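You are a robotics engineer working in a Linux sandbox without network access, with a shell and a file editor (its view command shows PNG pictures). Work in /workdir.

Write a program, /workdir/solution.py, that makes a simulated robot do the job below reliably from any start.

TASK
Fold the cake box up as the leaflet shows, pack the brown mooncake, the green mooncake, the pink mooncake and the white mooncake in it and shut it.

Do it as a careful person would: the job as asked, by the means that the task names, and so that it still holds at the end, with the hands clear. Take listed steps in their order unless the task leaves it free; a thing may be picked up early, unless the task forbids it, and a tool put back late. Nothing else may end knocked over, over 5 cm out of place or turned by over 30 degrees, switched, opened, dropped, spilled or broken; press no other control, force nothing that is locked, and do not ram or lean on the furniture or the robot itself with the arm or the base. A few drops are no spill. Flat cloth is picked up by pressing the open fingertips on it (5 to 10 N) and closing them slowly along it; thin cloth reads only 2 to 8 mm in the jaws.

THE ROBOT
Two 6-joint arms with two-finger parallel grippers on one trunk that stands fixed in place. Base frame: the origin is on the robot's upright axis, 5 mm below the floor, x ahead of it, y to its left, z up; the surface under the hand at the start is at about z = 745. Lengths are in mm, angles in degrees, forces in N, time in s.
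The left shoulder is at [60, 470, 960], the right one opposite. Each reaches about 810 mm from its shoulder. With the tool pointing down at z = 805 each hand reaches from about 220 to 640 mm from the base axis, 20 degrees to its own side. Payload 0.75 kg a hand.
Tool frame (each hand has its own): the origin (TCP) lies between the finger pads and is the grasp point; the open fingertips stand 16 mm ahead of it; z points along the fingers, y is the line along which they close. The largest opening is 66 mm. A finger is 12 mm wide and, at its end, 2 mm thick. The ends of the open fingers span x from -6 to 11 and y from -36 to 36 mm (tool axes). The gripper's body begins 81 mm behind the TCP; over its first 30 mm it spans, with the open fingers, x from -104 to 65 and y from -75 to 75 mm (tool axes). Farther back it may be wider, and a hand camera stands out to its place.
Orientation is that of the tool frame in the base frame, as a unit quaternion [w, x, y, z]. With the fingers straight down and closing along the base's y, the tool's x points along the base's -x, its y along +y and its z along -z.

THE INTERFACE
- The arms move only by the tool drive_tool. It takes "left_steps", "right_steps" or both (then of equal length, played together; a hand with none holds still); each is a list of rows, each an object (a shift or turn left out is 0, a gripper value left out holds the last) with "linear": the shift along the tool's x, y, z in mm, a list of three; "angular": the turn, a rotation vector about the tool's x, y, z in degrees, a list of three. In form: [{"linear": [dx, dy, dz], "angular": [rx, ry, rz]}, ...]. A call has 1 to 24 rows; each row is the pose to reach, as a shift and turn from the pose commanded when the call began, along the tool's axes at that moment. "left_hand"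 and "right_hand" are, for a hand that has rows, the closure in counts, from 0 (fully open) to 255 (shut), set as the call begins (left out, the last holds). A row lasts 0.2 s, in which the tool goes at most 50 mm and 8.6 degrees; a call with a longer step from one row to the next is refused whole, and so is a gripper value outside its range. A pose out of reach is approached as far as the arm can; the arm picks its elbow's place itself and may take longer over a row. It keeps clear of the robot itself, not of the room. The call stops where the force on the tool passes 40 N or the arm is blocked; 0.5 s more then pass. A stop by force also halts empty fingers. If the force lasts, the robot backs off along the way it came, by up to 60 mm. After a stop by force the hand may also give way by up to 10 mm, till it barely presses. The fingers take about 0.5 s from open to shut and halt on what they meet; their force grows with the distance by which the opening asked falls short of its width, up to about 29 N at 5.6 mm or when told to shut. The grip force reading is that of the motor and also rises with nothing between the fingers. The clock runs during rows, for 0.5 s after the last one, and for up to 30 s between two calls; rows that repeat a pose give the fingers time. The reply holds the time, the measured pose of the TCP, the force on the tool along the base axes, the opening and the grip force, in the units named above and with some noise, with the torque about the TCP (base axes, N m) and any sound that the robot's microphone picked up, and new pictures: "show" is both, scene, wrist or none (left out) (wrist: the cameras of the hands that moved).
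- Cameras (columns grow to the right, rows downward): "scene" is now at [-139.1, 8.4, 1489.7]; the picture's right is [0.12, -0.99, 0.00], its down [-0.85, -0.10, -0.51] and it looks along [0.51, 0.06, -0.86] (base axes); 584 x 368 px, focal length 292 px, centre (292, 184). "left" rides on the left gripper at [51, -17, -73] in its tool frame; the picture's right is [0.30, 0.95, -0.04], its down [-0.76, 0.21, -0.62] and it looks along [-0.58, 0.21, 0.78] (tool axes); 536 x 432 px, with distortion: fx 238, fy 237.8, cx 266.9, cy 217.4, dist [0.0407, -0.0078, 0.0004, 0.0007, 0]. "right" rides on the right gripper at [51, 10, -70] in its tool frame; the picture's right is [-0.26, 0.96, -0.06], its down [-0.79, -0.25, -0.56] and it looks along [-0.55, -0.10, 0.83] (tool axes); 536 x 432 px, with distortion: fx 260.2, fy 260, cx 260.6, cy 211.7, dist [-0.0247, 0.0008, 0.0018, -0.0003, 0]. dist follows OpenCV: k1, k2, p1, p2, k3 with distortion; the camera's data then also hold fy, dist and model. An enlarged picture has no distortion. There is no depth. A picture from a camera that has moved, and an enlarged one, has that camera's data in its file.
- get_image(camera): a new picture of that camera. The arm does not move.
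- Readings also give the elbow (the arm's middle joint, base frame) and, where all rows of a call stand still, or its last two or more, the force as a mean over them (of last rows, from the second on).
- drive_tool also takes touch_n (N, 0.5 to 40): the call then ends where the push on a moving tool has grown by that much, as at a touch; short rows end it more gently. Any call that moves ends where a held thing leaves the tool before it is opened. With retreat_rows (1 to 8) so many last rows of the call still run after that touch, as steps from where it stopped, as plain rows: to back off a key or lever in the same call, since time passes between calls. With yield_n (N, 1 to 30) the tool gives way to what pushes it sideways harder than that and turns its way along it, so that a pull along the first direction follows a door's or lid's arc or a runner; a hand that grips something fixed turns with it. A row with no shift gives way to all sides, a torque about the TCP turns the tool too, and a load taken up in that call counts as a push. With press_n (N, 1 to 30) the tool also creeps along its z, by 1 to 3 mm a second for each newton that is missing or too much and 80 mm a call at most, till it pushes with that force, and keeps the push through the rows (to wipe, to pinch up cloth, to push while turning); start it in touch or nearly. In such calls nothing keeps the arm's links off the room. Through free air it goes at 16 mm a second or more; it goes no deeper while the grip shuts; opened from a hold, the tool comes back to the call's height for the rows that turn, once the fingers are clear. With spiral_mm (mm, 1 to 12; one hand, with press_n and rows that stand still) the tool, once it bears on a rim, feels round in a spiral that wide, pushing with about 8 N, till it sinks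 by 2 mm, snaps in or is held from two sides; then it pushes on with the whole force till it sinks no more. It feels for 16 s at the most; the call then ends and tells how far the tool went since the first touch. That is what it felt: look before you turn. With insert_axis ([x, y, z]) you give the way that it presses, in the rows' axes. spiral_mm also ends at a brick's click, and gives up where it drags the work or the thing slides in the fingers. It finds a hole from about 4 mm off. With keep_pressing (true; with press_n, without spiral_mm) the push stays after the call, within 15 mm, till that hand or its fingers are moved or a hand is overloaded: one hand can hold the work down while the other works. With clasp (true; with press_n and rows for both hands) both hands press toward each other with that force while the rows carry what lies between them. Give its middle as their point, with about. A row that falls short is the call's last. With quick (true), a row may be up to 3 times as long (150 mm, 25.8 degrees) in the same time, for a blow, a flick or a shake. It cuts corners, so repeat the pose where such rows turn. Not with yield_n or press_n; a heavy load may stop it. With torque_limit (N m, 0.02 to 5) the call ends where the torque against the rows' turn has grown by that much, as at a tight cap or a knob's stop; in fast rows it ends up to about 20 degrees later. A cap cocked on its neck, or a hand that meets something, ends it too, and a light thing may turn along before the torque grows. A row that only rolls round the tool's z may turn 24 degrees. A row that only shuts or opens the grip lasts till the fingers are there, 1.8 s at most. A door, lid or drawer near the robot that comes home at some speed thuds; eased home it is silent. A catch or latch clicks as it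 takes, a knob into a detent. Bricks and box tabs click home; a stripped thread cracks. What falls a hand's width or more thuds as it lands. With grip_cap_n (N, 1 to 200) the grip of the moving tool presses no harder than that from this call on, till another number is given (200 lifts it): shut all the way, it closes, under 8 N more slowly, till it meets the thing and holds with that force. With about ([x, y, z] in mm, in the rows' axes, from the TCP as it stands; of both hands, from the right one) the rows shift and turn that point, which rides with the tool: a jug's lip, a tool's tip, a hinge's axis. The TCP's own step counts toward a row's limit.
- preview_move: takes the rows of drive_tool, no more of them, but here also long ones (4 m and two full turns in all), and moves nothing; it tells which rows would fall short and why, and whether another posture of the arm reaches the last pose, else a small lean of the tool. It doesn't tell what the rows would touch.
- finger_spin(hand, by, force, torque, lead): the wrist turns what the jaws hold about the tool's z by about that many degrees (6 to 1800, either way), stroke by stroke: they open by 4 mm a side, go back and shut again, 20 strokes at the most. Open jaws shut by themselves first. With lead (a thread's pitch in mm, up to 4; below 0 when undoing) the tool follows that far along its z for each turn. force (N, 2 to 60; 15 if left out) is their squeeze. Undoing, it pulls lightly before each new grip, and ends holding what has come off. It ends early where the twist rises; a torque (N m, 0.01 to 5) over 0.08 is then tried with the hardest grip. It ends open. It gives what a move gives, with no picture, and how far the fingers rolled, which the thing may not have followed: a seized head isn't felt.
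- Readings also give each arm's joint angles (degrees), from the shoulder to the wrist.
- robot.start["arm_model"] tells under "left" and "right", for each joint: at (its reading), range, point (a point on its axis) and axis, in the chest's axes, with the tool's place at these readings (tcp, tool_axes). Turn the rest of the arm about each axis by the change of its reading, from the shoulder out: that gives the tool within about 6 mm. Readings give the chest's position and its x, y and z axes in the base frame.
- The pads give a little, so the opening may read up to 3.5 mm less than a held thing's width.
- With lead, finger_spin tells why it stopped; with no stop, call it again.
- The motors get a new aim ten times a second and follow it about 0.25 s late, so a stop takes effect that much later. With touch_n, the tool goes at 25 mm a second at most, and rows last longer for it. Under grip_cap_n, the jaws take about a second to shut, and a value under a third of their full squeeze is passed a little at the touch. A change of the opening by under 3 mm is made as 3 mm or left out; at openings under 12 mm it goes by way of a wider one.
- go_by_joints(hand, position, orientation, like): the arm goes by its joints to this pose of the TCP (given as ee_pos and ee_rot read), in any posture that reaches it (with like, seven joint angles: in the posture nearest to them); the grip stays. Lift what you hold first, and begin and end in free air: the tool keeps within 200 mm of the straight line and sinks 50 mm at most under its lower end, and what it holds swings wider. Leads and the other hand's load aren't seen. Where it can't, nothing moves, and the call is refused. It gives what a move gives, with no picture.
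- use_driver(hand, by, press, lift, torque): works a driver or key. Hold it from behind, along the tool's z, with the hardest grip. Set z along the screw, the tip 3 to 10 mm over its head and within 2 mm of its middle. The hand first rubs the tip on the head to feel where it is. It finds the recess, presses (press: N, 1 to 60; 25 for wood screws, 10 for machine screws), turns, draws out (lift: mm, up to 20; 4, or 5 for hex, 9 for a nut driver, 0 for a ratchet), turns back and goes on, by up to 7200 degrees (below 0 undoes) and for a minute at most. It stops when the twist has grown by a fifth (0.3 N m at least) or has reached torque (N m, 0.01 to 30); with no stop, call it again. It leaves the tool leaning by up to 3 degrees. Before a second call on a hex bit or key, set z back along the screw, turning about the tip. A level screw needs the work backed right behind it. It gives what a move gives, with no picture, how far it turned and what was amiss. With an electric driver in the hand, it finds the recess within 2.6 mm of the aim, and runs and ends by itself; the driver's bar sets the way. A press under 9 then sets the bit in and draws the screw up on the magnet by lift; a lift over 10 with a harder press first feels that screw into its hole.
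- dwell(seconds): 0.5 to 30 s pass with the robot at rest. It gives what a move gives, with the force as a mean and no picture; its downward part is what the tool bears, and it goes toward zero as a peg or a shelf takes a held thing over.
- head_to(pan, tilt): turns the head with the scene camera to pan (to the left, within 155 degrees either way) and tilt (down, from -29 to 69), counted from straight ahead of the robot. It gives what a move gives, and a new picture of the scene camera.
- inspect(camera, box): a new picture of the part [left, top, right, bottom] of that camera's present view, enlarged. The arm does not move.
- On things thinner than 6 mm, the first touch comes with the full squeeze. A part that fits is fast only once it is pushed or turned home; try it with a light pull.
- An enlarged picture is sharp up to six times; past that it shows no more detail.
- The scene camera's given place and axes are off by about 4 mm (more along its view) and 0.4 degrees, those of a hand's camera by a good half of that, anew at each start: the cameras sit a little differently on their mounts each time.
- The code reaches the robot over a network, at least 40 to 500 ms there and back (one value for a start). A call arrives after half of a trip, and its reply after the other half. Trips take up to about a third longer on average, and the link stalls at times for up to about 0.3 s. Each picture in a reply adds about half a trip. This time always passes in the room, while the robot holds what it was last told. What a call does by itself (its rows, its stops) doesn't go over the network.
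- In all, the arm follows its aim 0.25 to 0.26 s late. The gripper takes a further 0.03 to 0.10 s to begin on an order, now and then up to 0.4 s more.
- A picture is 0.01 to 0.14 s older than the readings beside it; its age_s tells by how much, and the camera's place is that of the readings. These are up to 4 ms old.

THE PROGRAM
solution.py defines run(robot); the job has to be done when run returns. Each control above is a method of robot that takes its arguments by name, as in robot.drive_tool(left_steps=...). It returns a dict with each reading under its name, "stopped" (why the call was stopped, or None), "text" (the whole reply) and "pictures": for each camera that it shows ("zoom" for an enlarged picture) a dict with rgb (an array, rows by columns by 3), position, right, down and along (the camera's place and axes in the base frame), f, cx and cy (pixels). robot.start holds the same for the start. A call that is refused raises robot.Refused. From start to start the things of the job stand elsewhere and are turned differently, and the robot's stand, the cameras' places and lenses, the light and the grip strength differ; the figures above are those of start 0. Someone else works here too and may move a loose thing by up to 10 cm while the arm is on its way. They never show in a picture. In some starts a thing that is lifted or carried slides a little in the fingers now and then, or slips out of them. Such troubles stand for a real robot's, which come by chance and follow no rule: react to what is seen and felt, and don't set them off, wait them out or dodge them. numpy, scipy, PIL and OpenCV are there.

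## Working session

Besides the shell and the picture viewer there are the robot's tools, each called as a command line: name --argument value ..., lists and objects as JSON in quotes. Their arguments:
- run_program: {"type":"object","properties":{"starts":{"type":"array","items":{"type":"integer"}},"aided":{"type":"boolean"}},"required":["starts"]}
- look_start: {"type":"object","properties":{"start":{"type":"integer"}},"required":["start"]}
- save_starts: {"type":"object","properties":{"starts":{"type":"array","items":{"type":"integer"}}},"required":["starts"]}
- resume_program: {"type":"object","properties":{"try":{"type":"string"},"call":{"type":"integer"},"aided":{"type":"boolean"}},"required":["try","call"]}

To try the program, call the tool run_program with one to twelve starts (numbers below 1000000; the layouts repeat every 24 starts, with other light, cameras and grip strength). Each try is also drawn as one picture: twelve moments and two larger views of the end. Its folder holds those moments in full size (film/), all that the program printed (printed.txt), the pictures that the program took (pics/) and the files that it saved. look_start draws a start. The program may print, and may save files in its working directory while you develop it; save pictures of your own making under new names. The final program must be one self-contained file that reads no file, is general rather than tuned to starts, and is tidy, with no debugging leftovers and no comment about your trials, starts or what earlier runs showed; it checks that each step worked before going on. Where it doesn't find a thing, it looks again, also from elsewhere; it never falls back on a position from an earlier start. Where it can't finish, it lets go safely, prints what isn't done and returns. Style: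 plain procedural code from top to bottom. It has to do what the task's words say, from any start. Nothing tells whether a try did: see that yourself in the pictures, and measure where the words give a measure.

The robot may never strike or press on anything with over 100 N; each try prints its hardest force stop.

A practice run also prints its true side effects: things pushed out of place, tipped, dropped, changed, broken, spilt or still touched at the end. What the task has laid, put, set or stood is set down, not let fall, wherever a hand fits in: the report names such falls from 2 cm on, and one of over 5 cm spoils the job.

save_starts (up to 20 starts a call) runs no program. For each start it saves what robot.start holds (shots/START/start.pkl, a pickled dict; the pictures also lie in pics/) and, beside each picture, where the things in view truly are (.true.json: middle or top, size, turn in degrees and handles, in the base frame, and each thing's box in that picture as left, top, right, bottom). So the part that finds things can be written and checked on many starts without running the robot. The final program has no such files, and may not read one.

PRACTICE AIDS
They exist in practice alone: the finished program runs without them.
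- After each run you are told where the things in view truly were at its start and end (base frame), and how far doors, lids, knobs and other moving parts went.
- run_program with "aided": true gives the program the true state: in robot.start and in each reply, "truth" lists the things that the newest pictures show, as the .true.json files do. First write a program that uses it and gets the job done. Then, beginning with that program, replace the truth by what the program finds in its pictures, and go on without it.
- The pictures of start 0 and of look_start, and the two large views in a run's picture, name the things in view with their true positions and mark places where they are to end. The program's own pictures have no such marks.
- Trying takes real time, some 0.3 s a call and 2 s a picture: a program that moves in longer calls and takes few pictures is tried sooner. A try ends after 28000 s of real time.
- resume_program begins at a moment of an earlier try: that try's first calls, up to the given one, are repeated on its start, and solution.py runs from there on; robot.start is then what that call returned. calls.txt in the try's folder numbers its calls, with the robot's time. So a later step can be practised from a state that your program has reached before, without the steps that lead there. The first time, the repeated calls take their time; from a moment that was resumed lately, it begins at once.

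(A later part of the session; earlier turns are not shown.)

View /tmp/a.png

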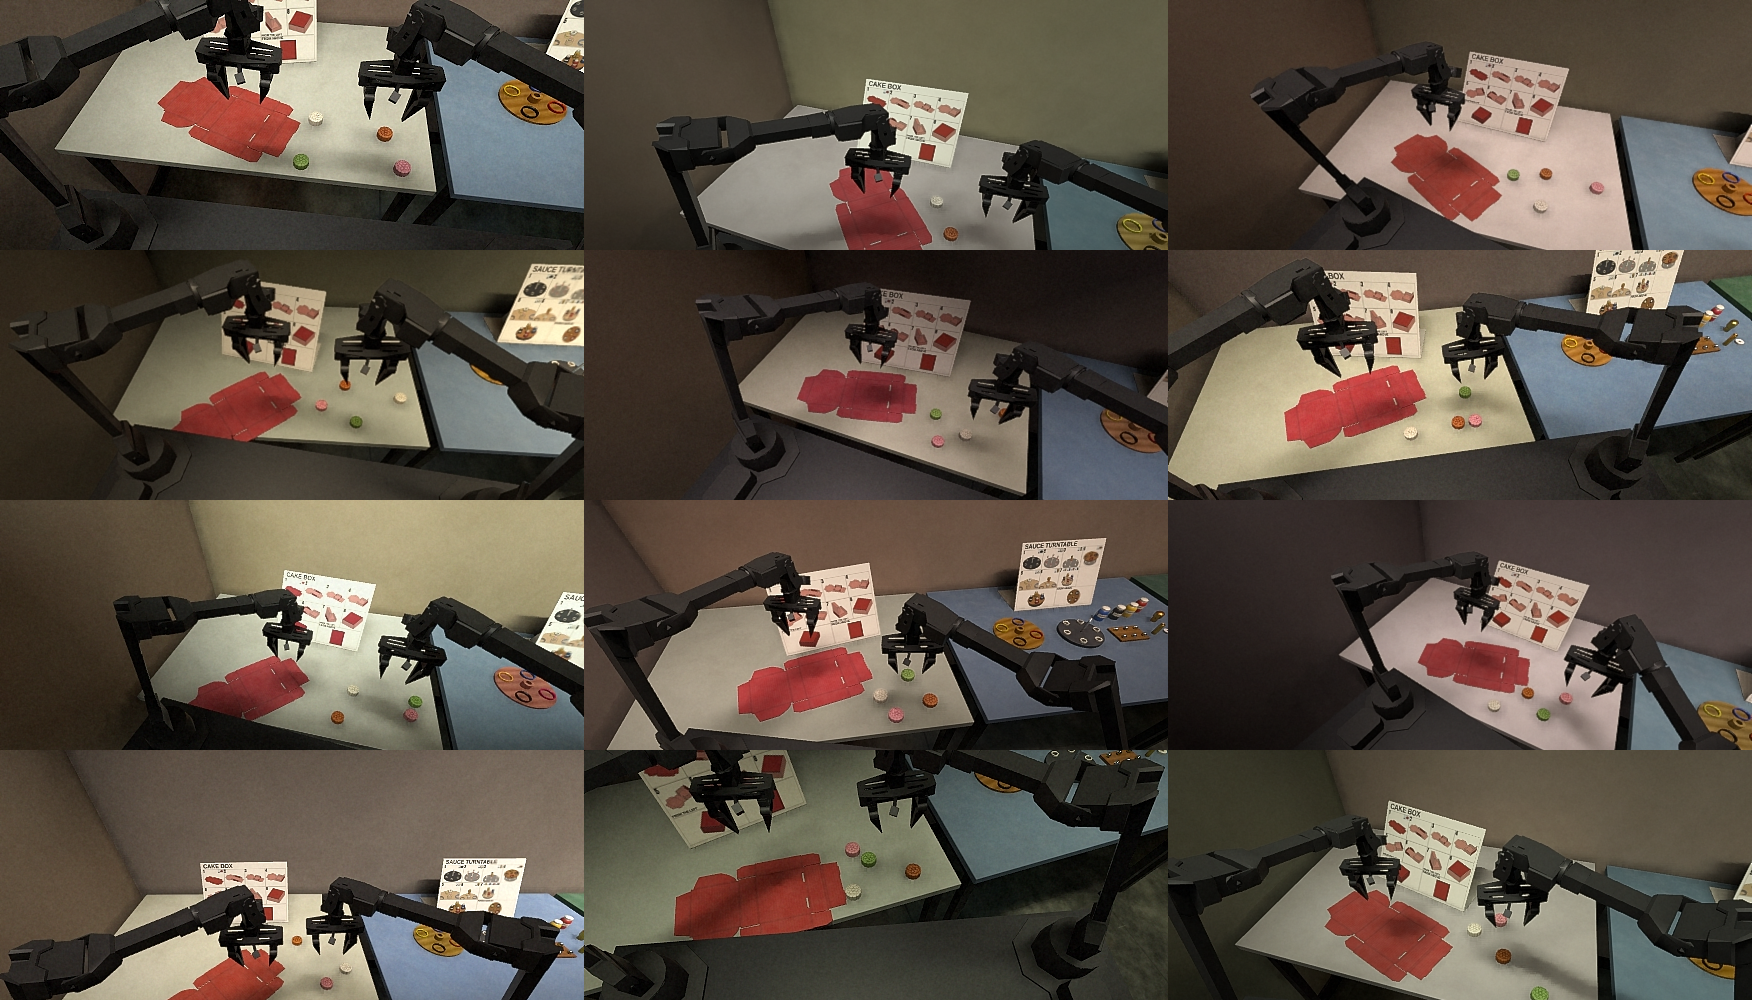

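```bash
cd /workdir; cat > solution.py <<'E'
import numpy as np
from PIL import Image
def run(robot):
    print([m for m in dir(robot) if not m.startswith('_')])
    print(robot.start.get('truth'))
    r=robot.drive_tool(left_steps=[{"linear":[i*10,i*25,0]} for i in range(1,13)],show='both')
    print(r['text'])
    for i,b in enumerate([[285,45,410,145],[295,55,350,95],[345,58,402,98],[290,80,345,120],[340,85,400,125],[290,100,390,140],[215,125,345,230]]):
        r=robot.inspect(camera='scene',box=b)
        print(r['text'])
        print({k:v for k,v in r['pictures']['zoom'].items() if k!='rgb'}, r['pictures']['zoom']['rgb'].shape)
    print(r.get('truth'))
E
```

```text
(no output)
```

run_program --starts '[2]' --aided true

```text
start 2: the program ran to its end; ended at 5 s after 8 calls; force stops 0; side effects: none; picture: runs/003_start2/film.png
truly, at the start (base frame, mm): cake box middle [381.0, 364.0, 745.0], turned -17.0 degrees; brown mooncake middle [579.0, 55.0, 758.0], turned -123.0 degrees; cake box inside top [382.0, 366.0, 747.0], turned -17.0 degrees; green mooncake middle [510.0, 165.0, 758.0], turned -58.0 degrees; pink mooncake middle [605.0, -133.0, 758.0], turned 92.0 degrees; white mooncake middle [420.0, 26.0, 758.0], turned 105.0 degrees; cake box left side middle [274.0, 397.0, 745.0], turned to -0.0 degrees (shut 90.0, open 0.0); cake box back wall middle [411.0, 462.0, 745.0], turned to -0.0 degrees (shut 90.0, open 0.0); cake box front wall middle [352.0, 266.0, 745.0], turned to -0.0 degrees (shut 90.0, open 0.0); cake box left back ear middle [303.0, 494.0, 745.0], turned to 0.0 degrees (shut 90.0, open 0.0); cake box left front ear middle [244.0, 298.0, 745.0], turned to -0.0 degrees (shut 90.0, open 0.0); cake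 box wall top middle [343.0, 239.0, 745.0], turned to -0.0 degrees (shut 90.0, open 0.0); cake box right side middle [489.0, 332.0, 745.0], turned to -0.0 degrees (shut 90.0, open 0.0); cake box right back ear middle [518.0, 429.0, 745.0], turned to 0.0 degrees (shut 90.0, open 0.0); cake box inner wall middle [335.0, 211.0, 745.0], turned to -0.0 degrees (shut 90.0, open 0.0); cake box right front ear middle [459.0, 234.0, 745.0], turned to -0.0 degrees (shut 90.0, open 0.0)
truly, at the end (base frame, mm): cake box middle [381.0, 364.0, 745.0], turned -17.0 degrees; brown mooncake middle [579.0, 55.0, 758.0], turned -123.0 degrees; cake box inside top [382.0, 366.0, 747.0], turned -17.0 degrees; green mooncake middle [510.0, 165.0, 758.0], turned -58.0 degrees; pink mooncake middle [605.0, -133.0, 758.0], turned 92.0 degrees; white mooncake middle [420.0, 26.0, 758.0], turned 105.0 degrees; cake box left lid wing middle [342.0, 587.0, 745.0], turned to 0.0 degrees (shut 90.0, open 0.0); cake box left back ear middle [303.0, 494.0, 745.0], turned to 0.0 degrees (shut 90.0, open 0.0); cake box lid flap middle [465.0, 644.0, 745.0], turned to 0.0 degrees (shut 90.0, open 0.0); cake box lid middle [439.0, 555.0, 745.0], turned to 0.0 degrees (shut 90.0, open 0.0); cake box back wall middle [411.0, 462.0, 745.0], turned to -0.0 degrees (shut 90.0, open 0.0); cake box left side middle [274.0, 397.0, 745.0], turned to -0.0 degrees (shut 90.0, open 0.0); cake box right lid wing middle [537.0, 529.0, 745.0], turned to 0.0 degrees (shut 90.0, open 0.0)
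truly, parts that move: cake box left side turns from 90 (shut) to 0 (open) degrees: -0 at the start, -0 to -0 on the way, -0 at the end; cake box back wall turns from 90 (shut) to 0 (open) degrees: -0 at the start, -0 to -0 on the way, -0 at the end; cake box front wall turns from 90 (shut) to 0 (open) degrees: -0 at the start, -0 to -0 on the way, -0 at the end; cake box left back ear turns from 90 (shut) to 0 (open) degrees: 0 at the start, 0 to 0 on the way, 0 at the end; cake box left front ear turns from 90 (shut) to 0 (open) degrees: -0 at the start, -0 to -0 on the way, -0 at the end; cake box wall top turns from 90 (shut) to 0 (open) degrees: -0 at the start, -0 to -0 on the way, -0 at the end; cake box right side turns from 90 (shut) to 0 (open) degrees: -0 at the start, -0 to -0 on the way, -0 at the end; cake box right back ear turns from 90 (shut) to 0 (open) degrees: 0 at the start, 0 to 0 on the way, 0 at the end
, cx and cy of its own
{'position': array([-140.8,   37.9, 1499.1]), 'right': array([ 0.4969, -0.8678,  0.    ]), 'down': array([-0.6801, -0.3895, -0.6211]), 'along': array([ 0.539 ,  0.3086, -0.7837]), 'f': 867.6, 'cx': 334.1, 'cy': 206.8, 'age_s': 0.036} (368, 584, 3)
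[{'name': 'cake box', 'centre': [381.0, 364.0, 745.0], 'size': [173.0, 153.0, 3.0], 'yaw': -17.0, 'tilt': 0, 'foot_top_z': [744.0, 747.0]}, {'name': 'brown mooncake', 'centre': [579.0, 55.0, 758.0], 'size': [46.0, 46.0, 27.0], 'yaw': -123.0, 'tilt': 0, 'foot_top_z': [744.0, 771.0]}, {'name': 'cake box inside', 'top': [382.0, 366.0, 747.0], 'size': [146.0, 116.0], 'yaw': -17.0}, {'name': 'green mooncake', 'centre': [510.0, 165.0, 758.0], 'size': [46.0, 46.0, 27.0], 'yaw': -58.0, 'tilt': 0, 'foot_top_z': [744.0, 771.0]}, {'name': 'pink mooncake', 'centre': [605.0, -133.0, 758.0], 'size': [46.0, 46.0, 27.0], 'yaw': 92.0, 'tilt': 0, 'foot_top_z': [744.0, 771.0]}, {'name': 'white mooncake', 'centre': [420.0, 26.0, 758.0], 'size': [46.0, 46.0, 27.0], 'yaw': 105.0, 'tilt': 0, 'foot_top_z': [744.0, 771.0]}, {'name': 'cake box left lid wing', 'centre': [342.0, 587.0, 745.0], 'handles': [[331.0, 603.0, 745.0]], 'moves': 'turns', 'axis': [0.29, 0.96, 0.0], 'pivot': [360.0, 579.0, 745.0], 'now': 0.0, 'shut_open': [90.0, 0.0]}, {'name': 'cake box left back ear', 'centre': [303.0, 494.0, 745.0], 'handles': [[319.0, 512.0, 745.0]], 'moves': 'turns', 'axis': [0.96, -0.29, 0.0], 'pivot': [294.0, 467.0, 745.0], 'now': 0.0, 'shut_open': [90.0, 0.0]}, {'name': 'cake box lid flap', 'centre': [465.0, 644.0, 745.0], 'handles': [[469.0, 657.0, 745.0]], 'moves': 'turns', 'axis': [0.96, -0.29, 0.0], 'pivot': [459.0, 623.0, 745.0], 'now': 0.0, 'shut_open': [90.0, 0.0]}, {'name': 'cake box lid', 'centre': [439.0, 555.0, 745.0], 'moves': 'turns', 'axis': [0.96, -0.29, 0.0], 'pivot': [418.0, 486.0, 745.0], 'now': 0.0, 'shut_open': [90.0, 0.0]}, {'name': 'cake box back wall', 'centre': [411.0, 462.0, 745.0], 'moves': 'turns', 'axis': [0.96, -0.29, 0.0], 'pivot': [403.0, 438.0, 745.0], 'now': -0.0, 'shut_open':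 [90.0, 0.0]}, {'name': 'cake box left side', 'centre': [274.0, 397.0, 745.0], 'moves': 'turns', 'axis': [0.29, 0.96, 0.0], 'pivot': [298.0, 389.0, 745.0], 'now': -0.0, 'shut_open': [90.0, 0.0]}, {'name': 'cake box right lid wing', 'centre': [537.0, 529.0, 745.0], 'handles': [[555.0, 536.0, 745.0]], 'moves': 'turns', 'axis': [-0.29, -0.96, 0.0], 'pivot': [517.0, 532.0, 745.0], 'now': 0.0, 'shut_open': [90.0, 0.0]}]
```

```bash
cd /workdir; ls -R runs | head -60; head -c 3500 runs/003_start2/printed.txt | head -1; grep -v "^\[{" runs/003_start2/printed.txt | head -60; cat runs/003_start2/calls.txt
```

```text
runs:
003_start2

runs/003_start2:
calls.txt
film
film.png
pics
printed.txt
solution.py

runs/003_start2/film:
00_0s.png
01_0s.png
02_0s.png
03_3s.png
04_3s.png
05_3s.png
06_3s.png
07_3s.png
08_3s.png
09_5s.png
10_5s.png
11_5s.png

runs/003_start2/pics:
000_left.json
000_left.png
000_right.json
000_right.png
000_scene.json
000_scene.png
001_left.json
001_left.png
001_scene.json
001_scene.png
002_zoom.json
002_zoom.png
003_zoom.json
003_zoom.png
004_zoom.json
004_zoom.png
005_zoom.json
005_zoom.png
006_zoom.json
006_zoom.png
007_zoom.json
007_zoom.png
008_zoom.json
008_zoom.png
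['Refused', 'start']
['Refused', 'start']
t: 3.0
left_ee_pos: [231.8, 680.6, 1029.3]
left_ee_rot: [-0.008, 0.0, 1.0, -0.008]
left_force: [-3.9, -5.7, -2.8]
left_wrist_torque: [-0.14, 0.01, 0.12]
left_finger_gap: 65.9
left_grip_force: 0.0
left_joint angles: [-50.7, -15.3, 0.0, 112.2, -0.1, 84.4, -50.7]
left_elbow: [46.1, 453.0, 1264.9]
right_ee_pos: [394.7, -608.8, 1024.8]
right_ee_rot: [-0.013, 0.002, 1.0, 0.004]
right_force: [-1.4, 0.3, -0.6]
right_wrist_torque: [0.04, -0.1, 0.06]
right_finger_gap: 65.9
right_grip_force: 0.0
right_joint angles: [-22.5, 2.0, 0.0, 94.3, -0.1, 85.3, -22.3]
right_elbow: [125.0, -496.9, 1257.9]
left joints allow a turn about the tool's z of: [120.0, -220.0]
chest position: [0.0, -0.1, 959.9]
chest axes: [[1.0, 0.0, 0.0], [0.0, 1.0, 0.0], [0.0, 0.0, 1.0]]
head pan, tilt: [29.8, 51.6]
3.68 times; it has an f, cx and cy of its own
{'position': array([-140.8,   37.9, 1499.1]), 'right': array([ 0.4969, -0.8678,  0.    ]), 'down': array([-0.6801, -0.3895, -0.6211]), 'along': array([ 0.539 ,  0.3086, -0.7837]), 'f': 911.0, 'cx': 87.8, 'cy': 511.5, 'age_s': 0.034} (368, 584, 3)
9.20 times; it has an f, cx and cy of its own
{'position': array([-140.8,   37.9, 1499.1]), 'right': array([ 0.4969, -0.8678,  0.    ]), 'down': array([-0.6801, -0.3895, -0.6211]), 'along': array([ 0.539 ,  0.3086, -0.7837]), 'f': 2277.4, 'cx': 11.4, 'cy': 1186.8, 'age_s': 0.023} (368, 584, 3)
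9.20 times; it has an f, cx and cy of its own
{'position': array([-140.8,   37.9, 1499.1]), 'right': array([ 0.4969, -0.8678,  0.    ]), 'down': array([-0.6801, -0.3895, -0.6211]), 'along': array([ 0.539 ,  0.3086, -0.7837]), 'f': 2277.4, 'cx': -457.8, 'cy': 1159.2, 'age_s': 0.035} (368, 584, 3)
9.20 times; it has an f, cx and cy of its own
{'position': array([-140.8,   37.9, 1499.1]), 'right': array([ 0.4969, -0.8678,  0.    ]), 'down': array([-0.6801, -0.3895, -0.6211]), 'along': array([ 0.539 ,  0.3086, -0.7837]), 'f': 2277.4, 'cx': 57.4, 'cy': 956.8, 'age_s': 0.027} (368, 584, 3)
9.20 times; it has an f, cx and cy of its own
{'position': array([-140.8,   37.9, 1499.1]), 'right': array([ 0.4969, -0.8678,  0.    ]), 'down': array([-0.6801, -0.3895, -0.6211]), 'along': array([ 0.539 ,  0.3086, -0.7837]), 'f': 2277.4, 'cx': -425.6, 'cy': 910.8, 'age_s': 0.026} (368, 584, 3)
5.84 times; it has an f, cx and cy of its own
{'position': array([-140.8,   37.9, 1499.1]), 'right': array([ 0.4969, -0.8678,  0.    ]), 'down': array([-0.6801, -0.3895, -0.6211]), 'along': array([ 0.539 ,  0.3086, -0.7837]), 'f': 1445.7, 'cx': 11.7, 'cy': 557.8, 'age_s': 0.024} (368, 584, 3)
3.51 times; it has an f, cx and cy of its own
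{'position': array([-140.8,   37.9, 1499.1]), 'right': array([ 0.4969, -0.8678,  0.    ]), 'down': array([-0.6801, -0.3895, -0.6211]), 'along': array([ 0.539 ,  0.3086, -0.7837]), 'f': 867.6, 'cx': 334.1, 'cy': 206.8, 'age_s': 0.036} (368, 584, 3)
1 3.0 s drive_tool
2 3.4 s inspect
3 3.7 s inspect
4 4.0 s inspect
5 4.2 s inspect
6 4.5 s inspect
7 4.8 s inspect
8 5.1 s inspect
```

View /workdir/runs/003_start2/film.png

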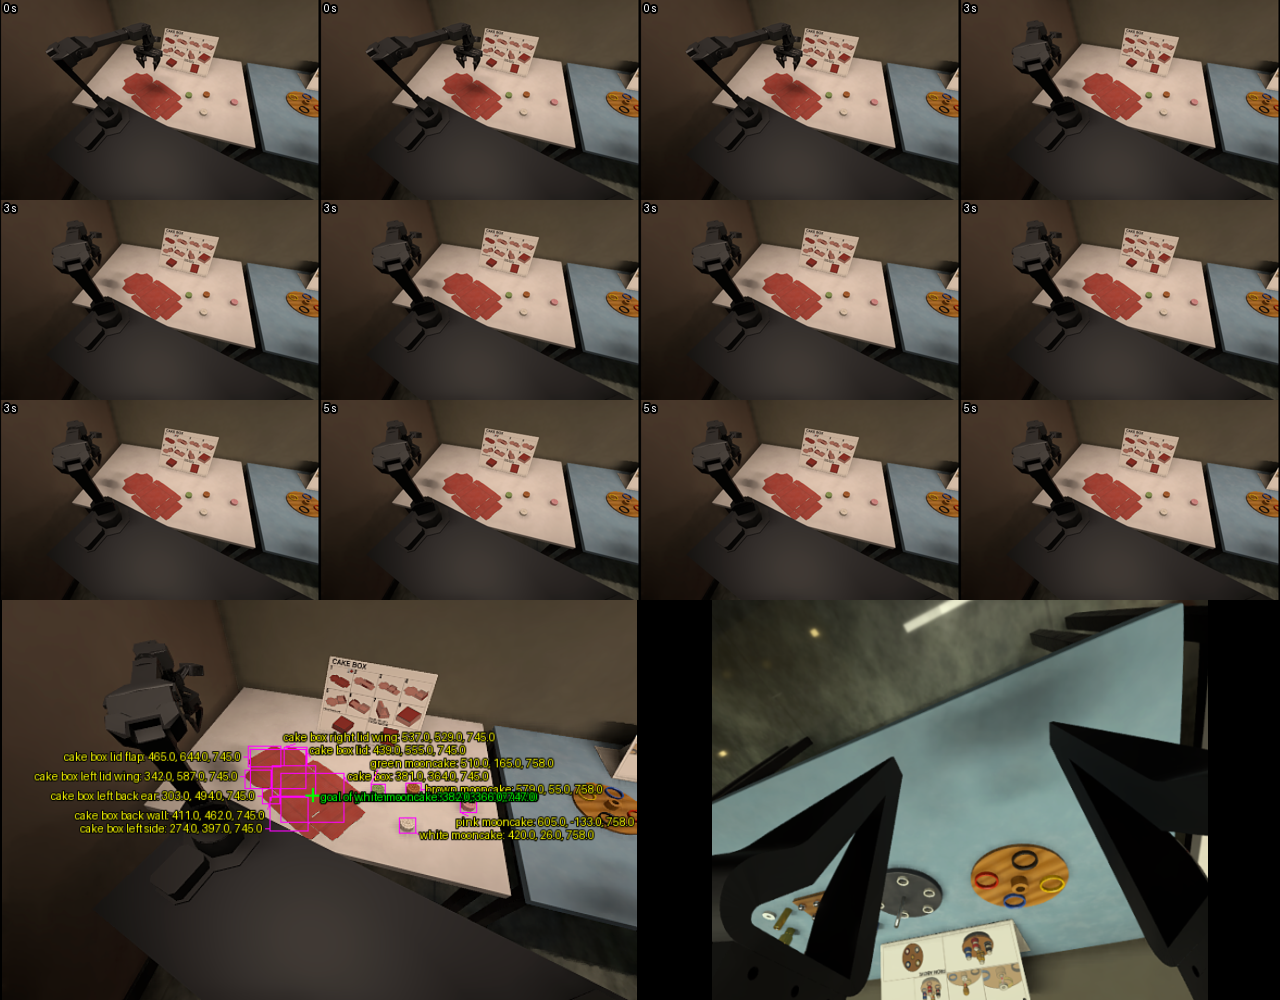

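```bash
cd /workdir; mkdir -p tools; cat > tools/mont.py <<'E'
import sys
from PIL import Image, ImageDraw
import os
def mont(files,out,cols=3,scale=1.0):
    ims=[Image.open(f).convert('RGB') for f in files]
    w=int(max(i.width for i in ims)*scale);h=int(max(i.height for i in ims)*scale)
    W=Image.new('RGB',(w*min(cols,len(ims)),h*((len(ims)+cols-1)//cols)))
    for k,(i,f) in enumerate(zip(ims,files)):
        i=i.resize((int(i.width*scale),int(i.height*scale)),Image.LANCZOS)
        d=ImageDraw.Draw(i);t='/'.join(f.split('/')[-3:]).replace('/pics','').replace('.png','').replace('runs/','');d.rectangle((0,0,6*len(t)+4,12),fill=0);d.text((2,0),t,fill=(255,255,0))
        W.paste(i,(w*(k%cols),h*(k//cols)))
    W.save(out)
if __name__=='__main__':
    mont(sys.argv[3:],'/tmp/a.png',int(sys.argv[1]),float(sys.argv[2]))
E
python3 tools/mont.py 2 1.4 runs/003_start2/pics/00[3-8]_zoom.png
```

```text
(no output)
```

View /tmp/a.png

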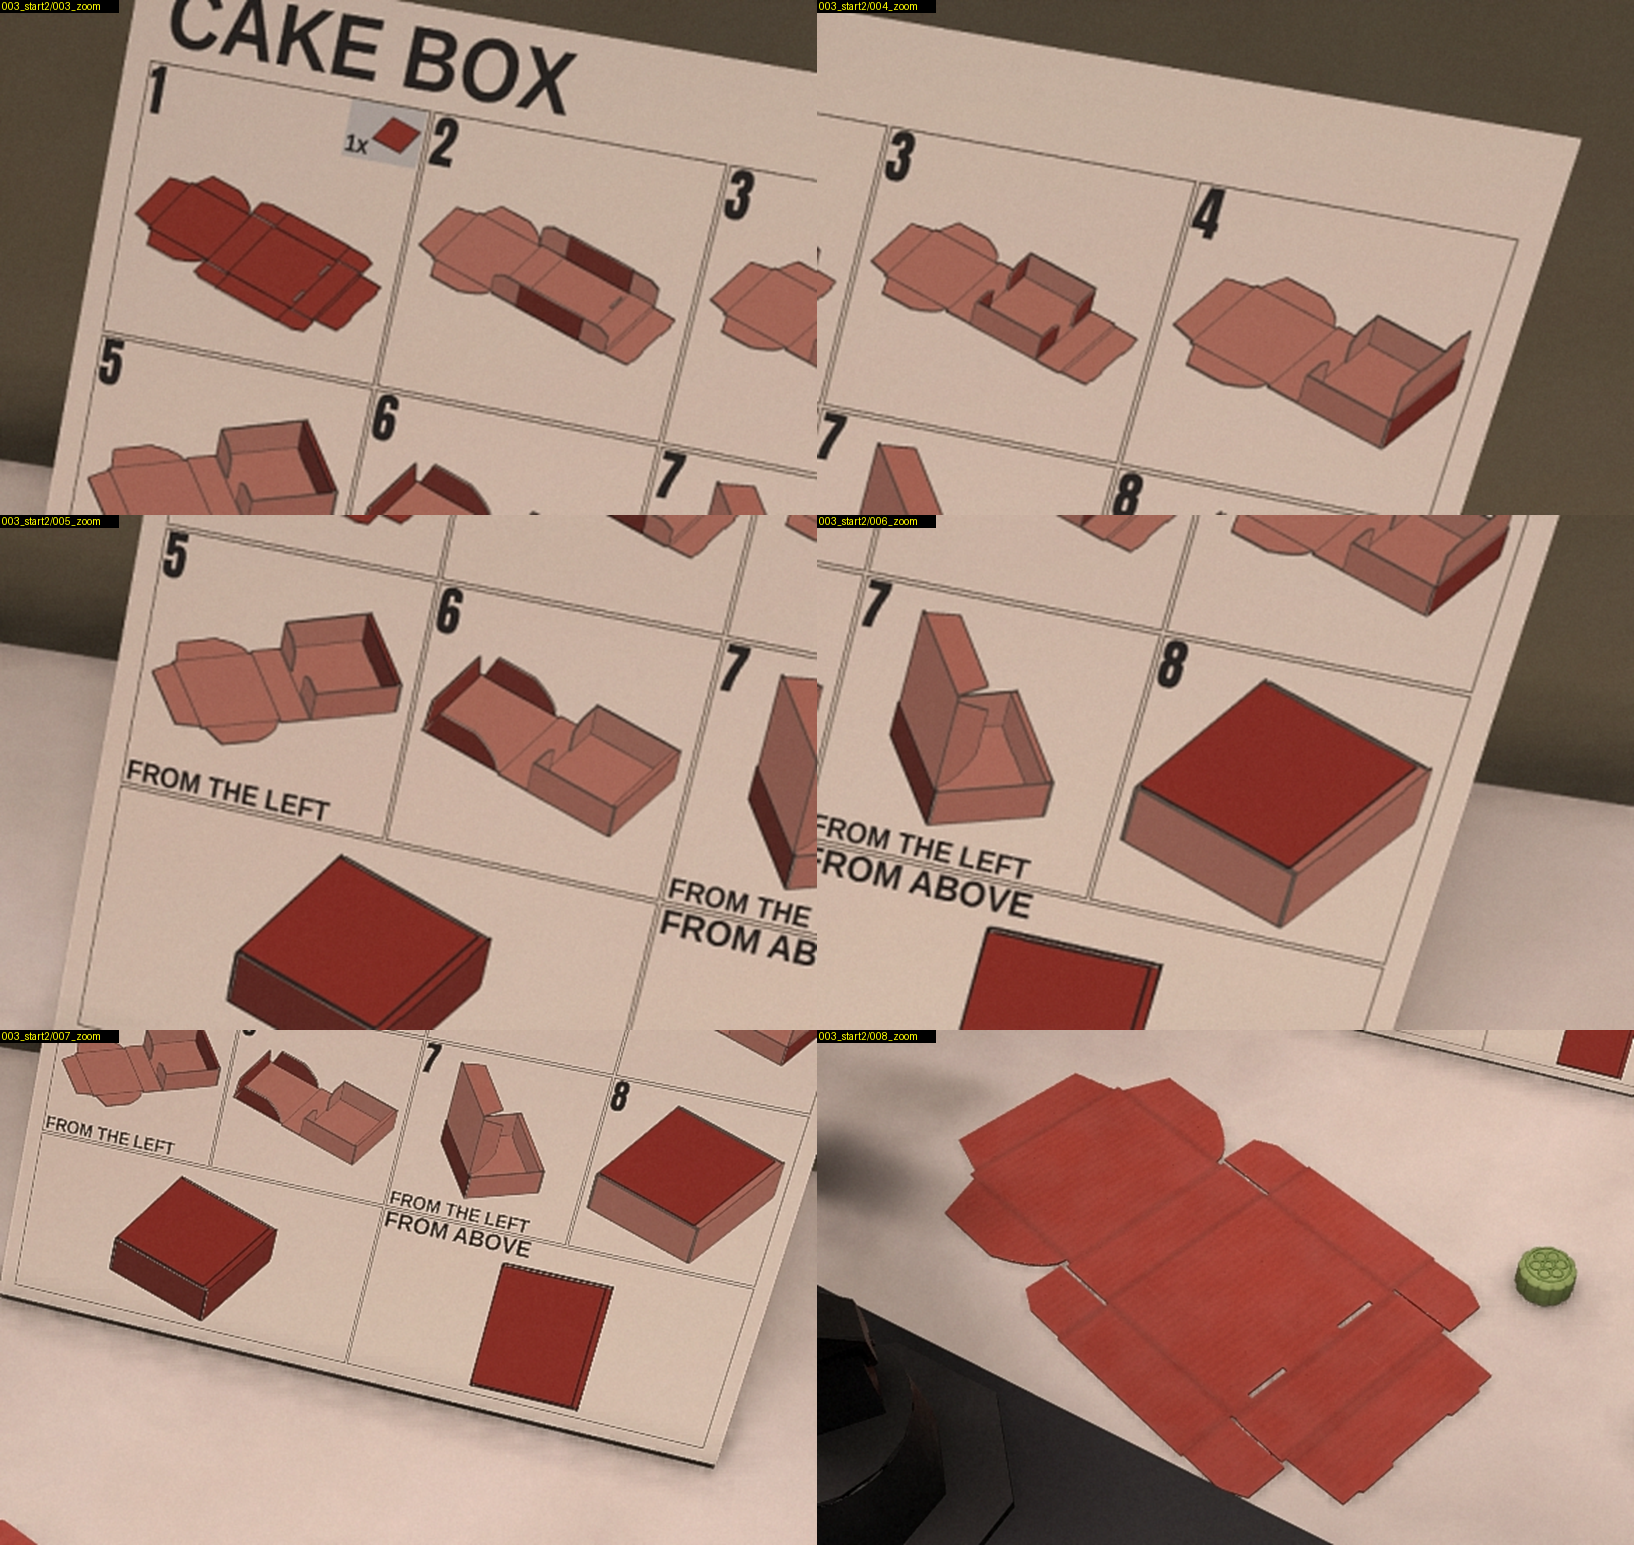

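```bash
cd /workdir; pip list 2>/dev/null | head -50; which gcc g++ cc clang; python3 - <<'E'
import pickle,json,numpy as np,cv2
np.set_printoptions(suppress=True,precision=2,linewidth=200)
for s in range(24):
    d=pickle.load(open(f'shots/{s}/start.pkl','rb'))
    print(s,d['left_ee_pos'],d['left_ee_rot'],d['right_ee_pos'],d['right_ee_rot'],d['head pan, tilt'],d['pictures']['scene']['position'],d['pictures']['scene']['f'])
    for h in ('left','right'):
        p=d['pictures'][h];m=d['arm_model'][h]
        R=np.array(m['tool_axes']).T
        print('     ',h,R.T@(p['position']-d[h+'_ee_pos']),R.T@p['along'],R.T@p['right'],p['f'],p['rgb'].shape)
E
```

```text
0 [313.3, 164.7, 1072.3] [-0.007, 0.003, 1.0, 0.007] [327.8, -131.4, 1043.4] [-0.007, -0.002, 1.0, -0.008] [7.0, 59.0] [-139.1    8.4 1489.7] 291.9
      left [ 50.47 -16.28 -70.85] [-0.58  0.21  0.78] [ 0.29  0.96 -0.04] 238.0 (432, 536, 3)
      right [ 49.9    8.46 -71.23] [-0.55 -0.1   0.83] [-0.26  0.96 -0.06] 260.2 (432, 536, 3)
1 [319.9, 151.1, 1012.2] [-0.007, 0.002, 1.0, 0.009] [384.6, -159.5, 948.6] [-0.009, -0.003, 1.0, -0.008] [16.9, 45.1] [-128.3   23.9 1508.1] 268.8
      left [ 51.32 -10.09 -70.2 ] [-0.61  0.16  0.77] [0.29 0.96 0.03] 269.9 (432, 536, 3)
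      right [ 52.42  12.42 -75.21] [-0.57 -0.19  0.8 ] [-0.31  0.95  0.01] 275.5 (432, 536, 3)
2 [353.9, 387.2, 1031.9] [-0.01, -0.001, 1.0, 0.002] [394.8, -608.5, 1024.8] [-0.012, 0.002, 1.0, 0.005] [29.8, 51.6] [-140.8   37.9 1499.1] 247.5
      left [ 52.14 -10.05 -71.79] [-0.51  0.19  0.84] [0.36 0.93 0.  ] 271.7 (432, 536, 3)
      right [ 51.49   6.69 -73.56] [-0.61 -0.13  0.78] [-0.22  0.97 -0.02] 266.9 (432, 536, 3)
3 [306.8, 177.2, 1067.7] [-0.007, 0.002, 1.0, 0.009] [274.8, -88.1, 1071.5] [-0.006, -0.003, 1.0, -0.011] [10.2, 60.0] [-140.8   11.9 1488.4] 233.8
      left [ 56.31 -15.18 -72.73] [-0.56  0.11  0.82] [0.3  0.95 0.07] 276.4 (432, 536, 3)
      right [ 51.41  19.07 -73.37] [-0.51 -0.17  0.84] [-0.22  0.97  0.07] 263.8 (432, 536, 3)
4 [415.6, 249.5, 984.0] [-0.009, 0.001, 1.0, 0.006] [330.5, -121.5, 978.8] [-0.008, -0.002, 1.0, -0.009] [20.9, 57.7] [-141.7   24.9 1491.2] 236.0
      left [ 51.1  -13.67 -72.44] [-0.59  0.09  0.8 ] [0.2  0.98 0.04] 262.2 (432, 536, 3)
      right [ 49.52   8.7  -75.22] [-0.56 -0.11  0.82] [-0.29  0.95 -0.07] 235.9 (432, 536, 3)
5 [314.5, 162.1, 1061.9] [-0.007, 0.003, 1.0, 0.008] [330.5, -122.8, 980.2] [-0.008, -0.002, 1.0, -0.01] [-8.6, 60.1] [-140.6  -10.  1488.4] 244.6
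      left [ 49.79 -11.8  -70.54] [-0.54  0.11  0.83] [0.27 0.96 0.05] 280.1 (432, 536, 3)
      right [ 50.88  12.13 -76.19] [-0.63 -0.21  0.75] [-0.33  0.94 -0.02] 283.5 (432, 536, 3)
6 [372.8, 187.5, 976.8] [-0.009, 0.002, 1.0, 0.008] [324.6, -139.9, 1035.6] [-0.006, -0.002, 1.0, -0.01] [17.0, 52.2] [-134.6   22.1 1498.3] 223.8
      left [ 50.1  -16.98 -67.63] [-0.54  0.21  0.81] [0.37 0.93 0.01] 292.2 (432, 536, 3)
      right [ 49.3   12.53 -72.93] [-0.59 -0.22  0.78] [-0.37  0.93 -0.02] 262.2 (432, 536, 3)
7 [440.2, 302.4, 1010.1] [-0.01, 0.0, 1.0, 0.004] [349.0, -34.6, 986.9] [-0.008, -0.005, 1.0, -0.011] [6.5, 51.3] [-130.9    8.6 1499.4] 249.9
      left [ 52.54  -9.82 -67.08] [-0.6   0.19  0.78] [ 0.22  0.97 -0.07] 289.9 (432, 536, 3)
      right [ 49.26  15.79 -70.9 ] [-0.59 -0.1   0.8 ] [-0.15  0.99  0.01] 226.6 (432, 536, 3)
8 [390.7, 378.0, 1014.2] [-0.01, 0.0, 1.0, 0.003] [351.1, -6.3, 1004.1] [-0.007, -0.004, 1.0, -0.011] [36.2, 52.7] [-146.3   44.5 1497.6] 226.8
      left [ 52.17 -18.2  -70.64] [-0.58  0.14  0.8 ] [0.32 0.94 0.07] 278.3 (432, 536, 3)
      right [ 56.42   9.58 -75.11] [-0.54 -0.1   0.84] [-0.17  0.99  0.  ] 269.4 (432, 536, 3)
9 [281.2, 67.6, 1043.0] [-0.005, 0.003, 1.0, 0.011] [320.5, -148.6, 1026.2] [-0.007, -0.002, 1.0, -0.008] [-3.6, 43.3] [-123.6   -5.2 1510.7] 229.2
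      left [ 52.18 -16.34 -68.57] [-0.52  0.08  0.85] [0.15 0.99 0.  ] 277.0 (432, 536, 3)
      right [ 46.84  11.69 -73.28] [-0.55 -0.18  0.82] [-0.35  0.94 -0.03] 242.6 (432, 536, 3)
10 [354.2, 221.2, 1018.4] [-0.009, 0.001, 1.0, 0.006] [338.7, -93.3, 1011.5] [-0.007, -0.005, 1.0, -0.01] [-5.7, 64.7] [-145.8   -6.1 1483.2] 283.8
      left [ 45.04 -11.85 -69.3 ] [-0.55  0.11  0.83] [ 0.16  0.99 -0.03] 272.8 (432, 536, 3)
      right [ 44.35  16.59 -75.2 ] [-0.63 -0.14  0.76] [-0.3   0.95 -0.07] 251.2 (432, 536, 3)
11 [449.4, 290.2, 965.7] [-0.01, 0.002, 1.0, 0.004] [344.5, -66.7, 999.8] [-0.008, -0.004, 1.0, -0.01] [5.0, 50.0] [-129.5    6.9 1501.2] 283.4
      left [ 49.92 -15.67 -68.05] [-0.65  0.12  0.75] [0.28 0.96 0.09] 257.6 (432, 536, 3)
      right [ 42.87  15.92 -72.52] [-0.61 -0.12  0.78] [-0.22  0.97 -0.02] 272.9 (432, 536, 3)
12 [351.6, 14.7, 950.5] [-0.007, 0.003, 1.0, 0.01] [378.9, -354.0, 1076.4] [-0.008, -0.001, 1.0, -0.003] [7.4, 56.5] [-136.4    9.3 1492.7] 277.7
      left [ 46.84 -10.29 -71.3 ] [-0.52  0.15  0.84] [ 0.19  0.98 -0.06] 277.5 (432, 536, 3)
      right [ 51.93  10.9  -75.32] [-0.61 -0.22  0.76] [-0.23  0.97  0.1 ] 248.5 (432, 536, 3)
13 [285.0, 47.3, 1037.7] [-0.006, 0.003, 1.0, 0.011] [422.5, -306.4, 1032.7] [-0.01, -0.002, 1.0, -0.004] [-18.9, 56.8] [-140.   -22.9 1492.3] 278.9
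      left [ 44.49 -16.77 -68.17] [-0.63  0.13  0.76] [0.2  0.98 0.  ] 230.4 (432, 536, 3)
      right [ 45.77   5.03 -71.18] [-0.56 -0.22  0.8 ] [-0.25  0.96  0.09] 260.7 (432, 536, 3)
14 [319.2, 151.5, 1028.5] [-0.007, 0.002, 1.0, 0.009] [324.3, -138.4, 1036.7] [-0.008, -0.003, 1.0, -0.009] [-10.7, 51.3] [-131.8  -14.2 1499.4] 220.1
      left [ 49.03 -10.93 -67.21] [-0.55  0.19  0.81] [ 0.29  0.96 -0.03] 250.0 (432, 536, 3)
      right [ 52.32   8.9  -72.1 ] [-0.53 -0.11  0.84] [-0.31  0.95 -0.08] 284.0 (432, 536, 3)
15 [348.0, 57.0, 969.3] [-0.007, 0.003, 1.0, 0.01] [345.7, -234.8, 1042.5] [-0.008, 0.0, 1.0, -0.007] [-8.2, 50.0] [-130.   -11.1 1501.1] 246.4
      left [ 52.4  -16.16 -69.41] [-0.53  0.12  0.84] [0.24 0.97 0.01] 243.0 (432, 536, 3)
      right [ 45.25  13.39 -70.15] [-0.6  -0.17  0.78] [-0.2   0.98  0.06] 230.9 (432, 536, 3)
16 [420.1, 272.4, 979.9] [-0.01, 0.001, 1.0, 0.005] [346.2, -60.7, 993.1] [-0.007, -0.004, 1.0, -0.01] [16.8, 58.7] [-141.2   19.8 1490. ] 296.7
      left [ 56.04  -8.4  -72.29] [-0.58  0.18  0.8 ] [0.31 0.95 0.02] 248.7 (432, 536, 3)
      right [ 48.71  15.09 -76.05] [-0.63 -0.19  0.75] [-0.27  0.96  0.02] 265.1 (432, 536, 3)
17 [343.4, 238.8, 1026.8] [-0.009, 0.001, 1.0, 0.008] [344.6, -69.5, 1021.4] [-0.008, -0.004, 1.0, -0.01] [-1.8, 60.4] [-140.3   -2.1 1488. ] 280.2
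      left [ 47.66 -11.04 -68.57] [-0.57  0.15  0.81] [ 0.21  0.98 -0.04] 269.2 (432, 536, 3)
      right [ 50.3   11.87 -73.72] [-0.6  -0.18  0.78] [-0.27  0.96  0.02] 269.5 (432, 536, 3)
18 [350.5, 38.1, 999.3] [-0.007, 0.004, 1.0, 0.011] [470.5, -330.7, 977.3] [-0.011, -0.002, 1.0, -0.004] [-14.3, 58.3] [-139.8  -17.1 1490.5] 283.8
      left [ 53.06 -19.4  -71.91] [-0.57  0.19  0.8 ] [ 0.25  0.97 -0.05] 264.8 (432, 536, 3)
      right [ 48.41   9.41 -74.5 ] [-0.57 -0.19  0.8 ] [-0.21  0.97  0.08] 279.2 (432, 536, 3)
19 [284.4, 52.8, 1057.4] [-0.006, 0.003, 1.0, 0.01] [436.4, -237.0, 958.2] [-0.011, -0.002, 1.0, -0.006] [6.9, 51.2] [-130.9    9.1 1499.6] 286.6
      left [ 46.57 -12.12 -70.83] [-0.6   0.14  0.78] [ 0.21  0.98 -0.01] 276.1 (432, 536, 3)
      right [ 49.27  14.98 -75.12] [-0.59 -0.09  0.8 ] [-0.21  0.98 -0.05] 215.3 (432, 536, 3)
20 [399.6, 374.7, 1012.2] [-0.01, 0.0, 1.0, 0.003] [283.4, -50.4, 1043.8] [-0.005, -0.003, 1.0, -0.009] [-4.9, 43.5] [-124.    -7.2 1510.3] 228.0
      left [ 50.8  -14.19 -70.14] [-0.63  0.16  0.76] [0.24 0.97 0.  ] 235.9 (432, 536, 3)
      right [ 48.63   5.89 -70.08] [-0.6  -0.2   0.78] [-0.26  0.96  0.05] 241.5 (432, 536, 3)
21 [415.9, 376.4, 1012.4] [-0.01, 0.001, 1.0, 0.003] [286.2, 0.3, 935.4] [-0.005, -0.004, 1.0, -0.01] [36.9, 57.7] [-151.1   42.  1491.2] 233.5
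      left [ 52.18  -9.3  -72.72] [-0.54  0.19  0.82] [ 0.29  0.96 -0.03] 277.4 (432, 536, 3)
      right [ 52.19   9.02 -71.43] [-0.5  -0.17  0.85] [-0.29  0.96  0.02] 280.3 (432, 536, 3)
22 [266.2, 114.9, 1072.8] [-0.006, 0.002, 1.0, 0.009] [271.8, -98.1, 1062.3] [-0.006, -0.002, 1.0, -0.01] [-14.1, 55.2] [-136.6  -17.6 1494.4] 227.6
      left [ 47.66  -6.12 -67.97] [-0.57  0.2   0.8 ] [ 0.31  0.95 -0.02] 238.5 (432, 536, 3)
      right [ 46.34  16.17 -70.69] [-0.51 -0.18  0.84] [-0.2   0.98  0.09] 244.8 (432, 536, 3)
23 [402.4, 306.6, 1019.2] [-0.01, 0.001, 1.0, 0.004] [287.2, -11.4, 1033.2] [-0.006, -0.004, 1.0, -0.011] [8.0, 51.1] [-131.    10.7 1499.7] 223.7
      left [ 46.34 -13.08 -71.24] [-0.62  0.13  0.77] [ 0.18  0.98 -0.01] 277.1 (432, 536, 3)
      right [ 50.13  10.71 -71.46] [-0.54 -0.13  0.83] [-0.22  0.97  0.  ] 253.8 (432, 536, 3)which: no gcc in (/usr/local/sbin:/usr/local/bin:/usr/sbin:/usr/bin:/sbin:/bin)
which: no g++ in (/usr/local/sbin:/usr/local/bin:/usr/sbin:/usr/bin:/sbin:/bin)
which: no cc in (/usr/local/sbin:/usr/local/bin:/usr/sbin:/usr/bin:/sbin:/bin)
which: no clang in (/usr/local/sbin:/usr/local/bin:/usr/sbin:/usr/bin:/sbin:/bin)
```

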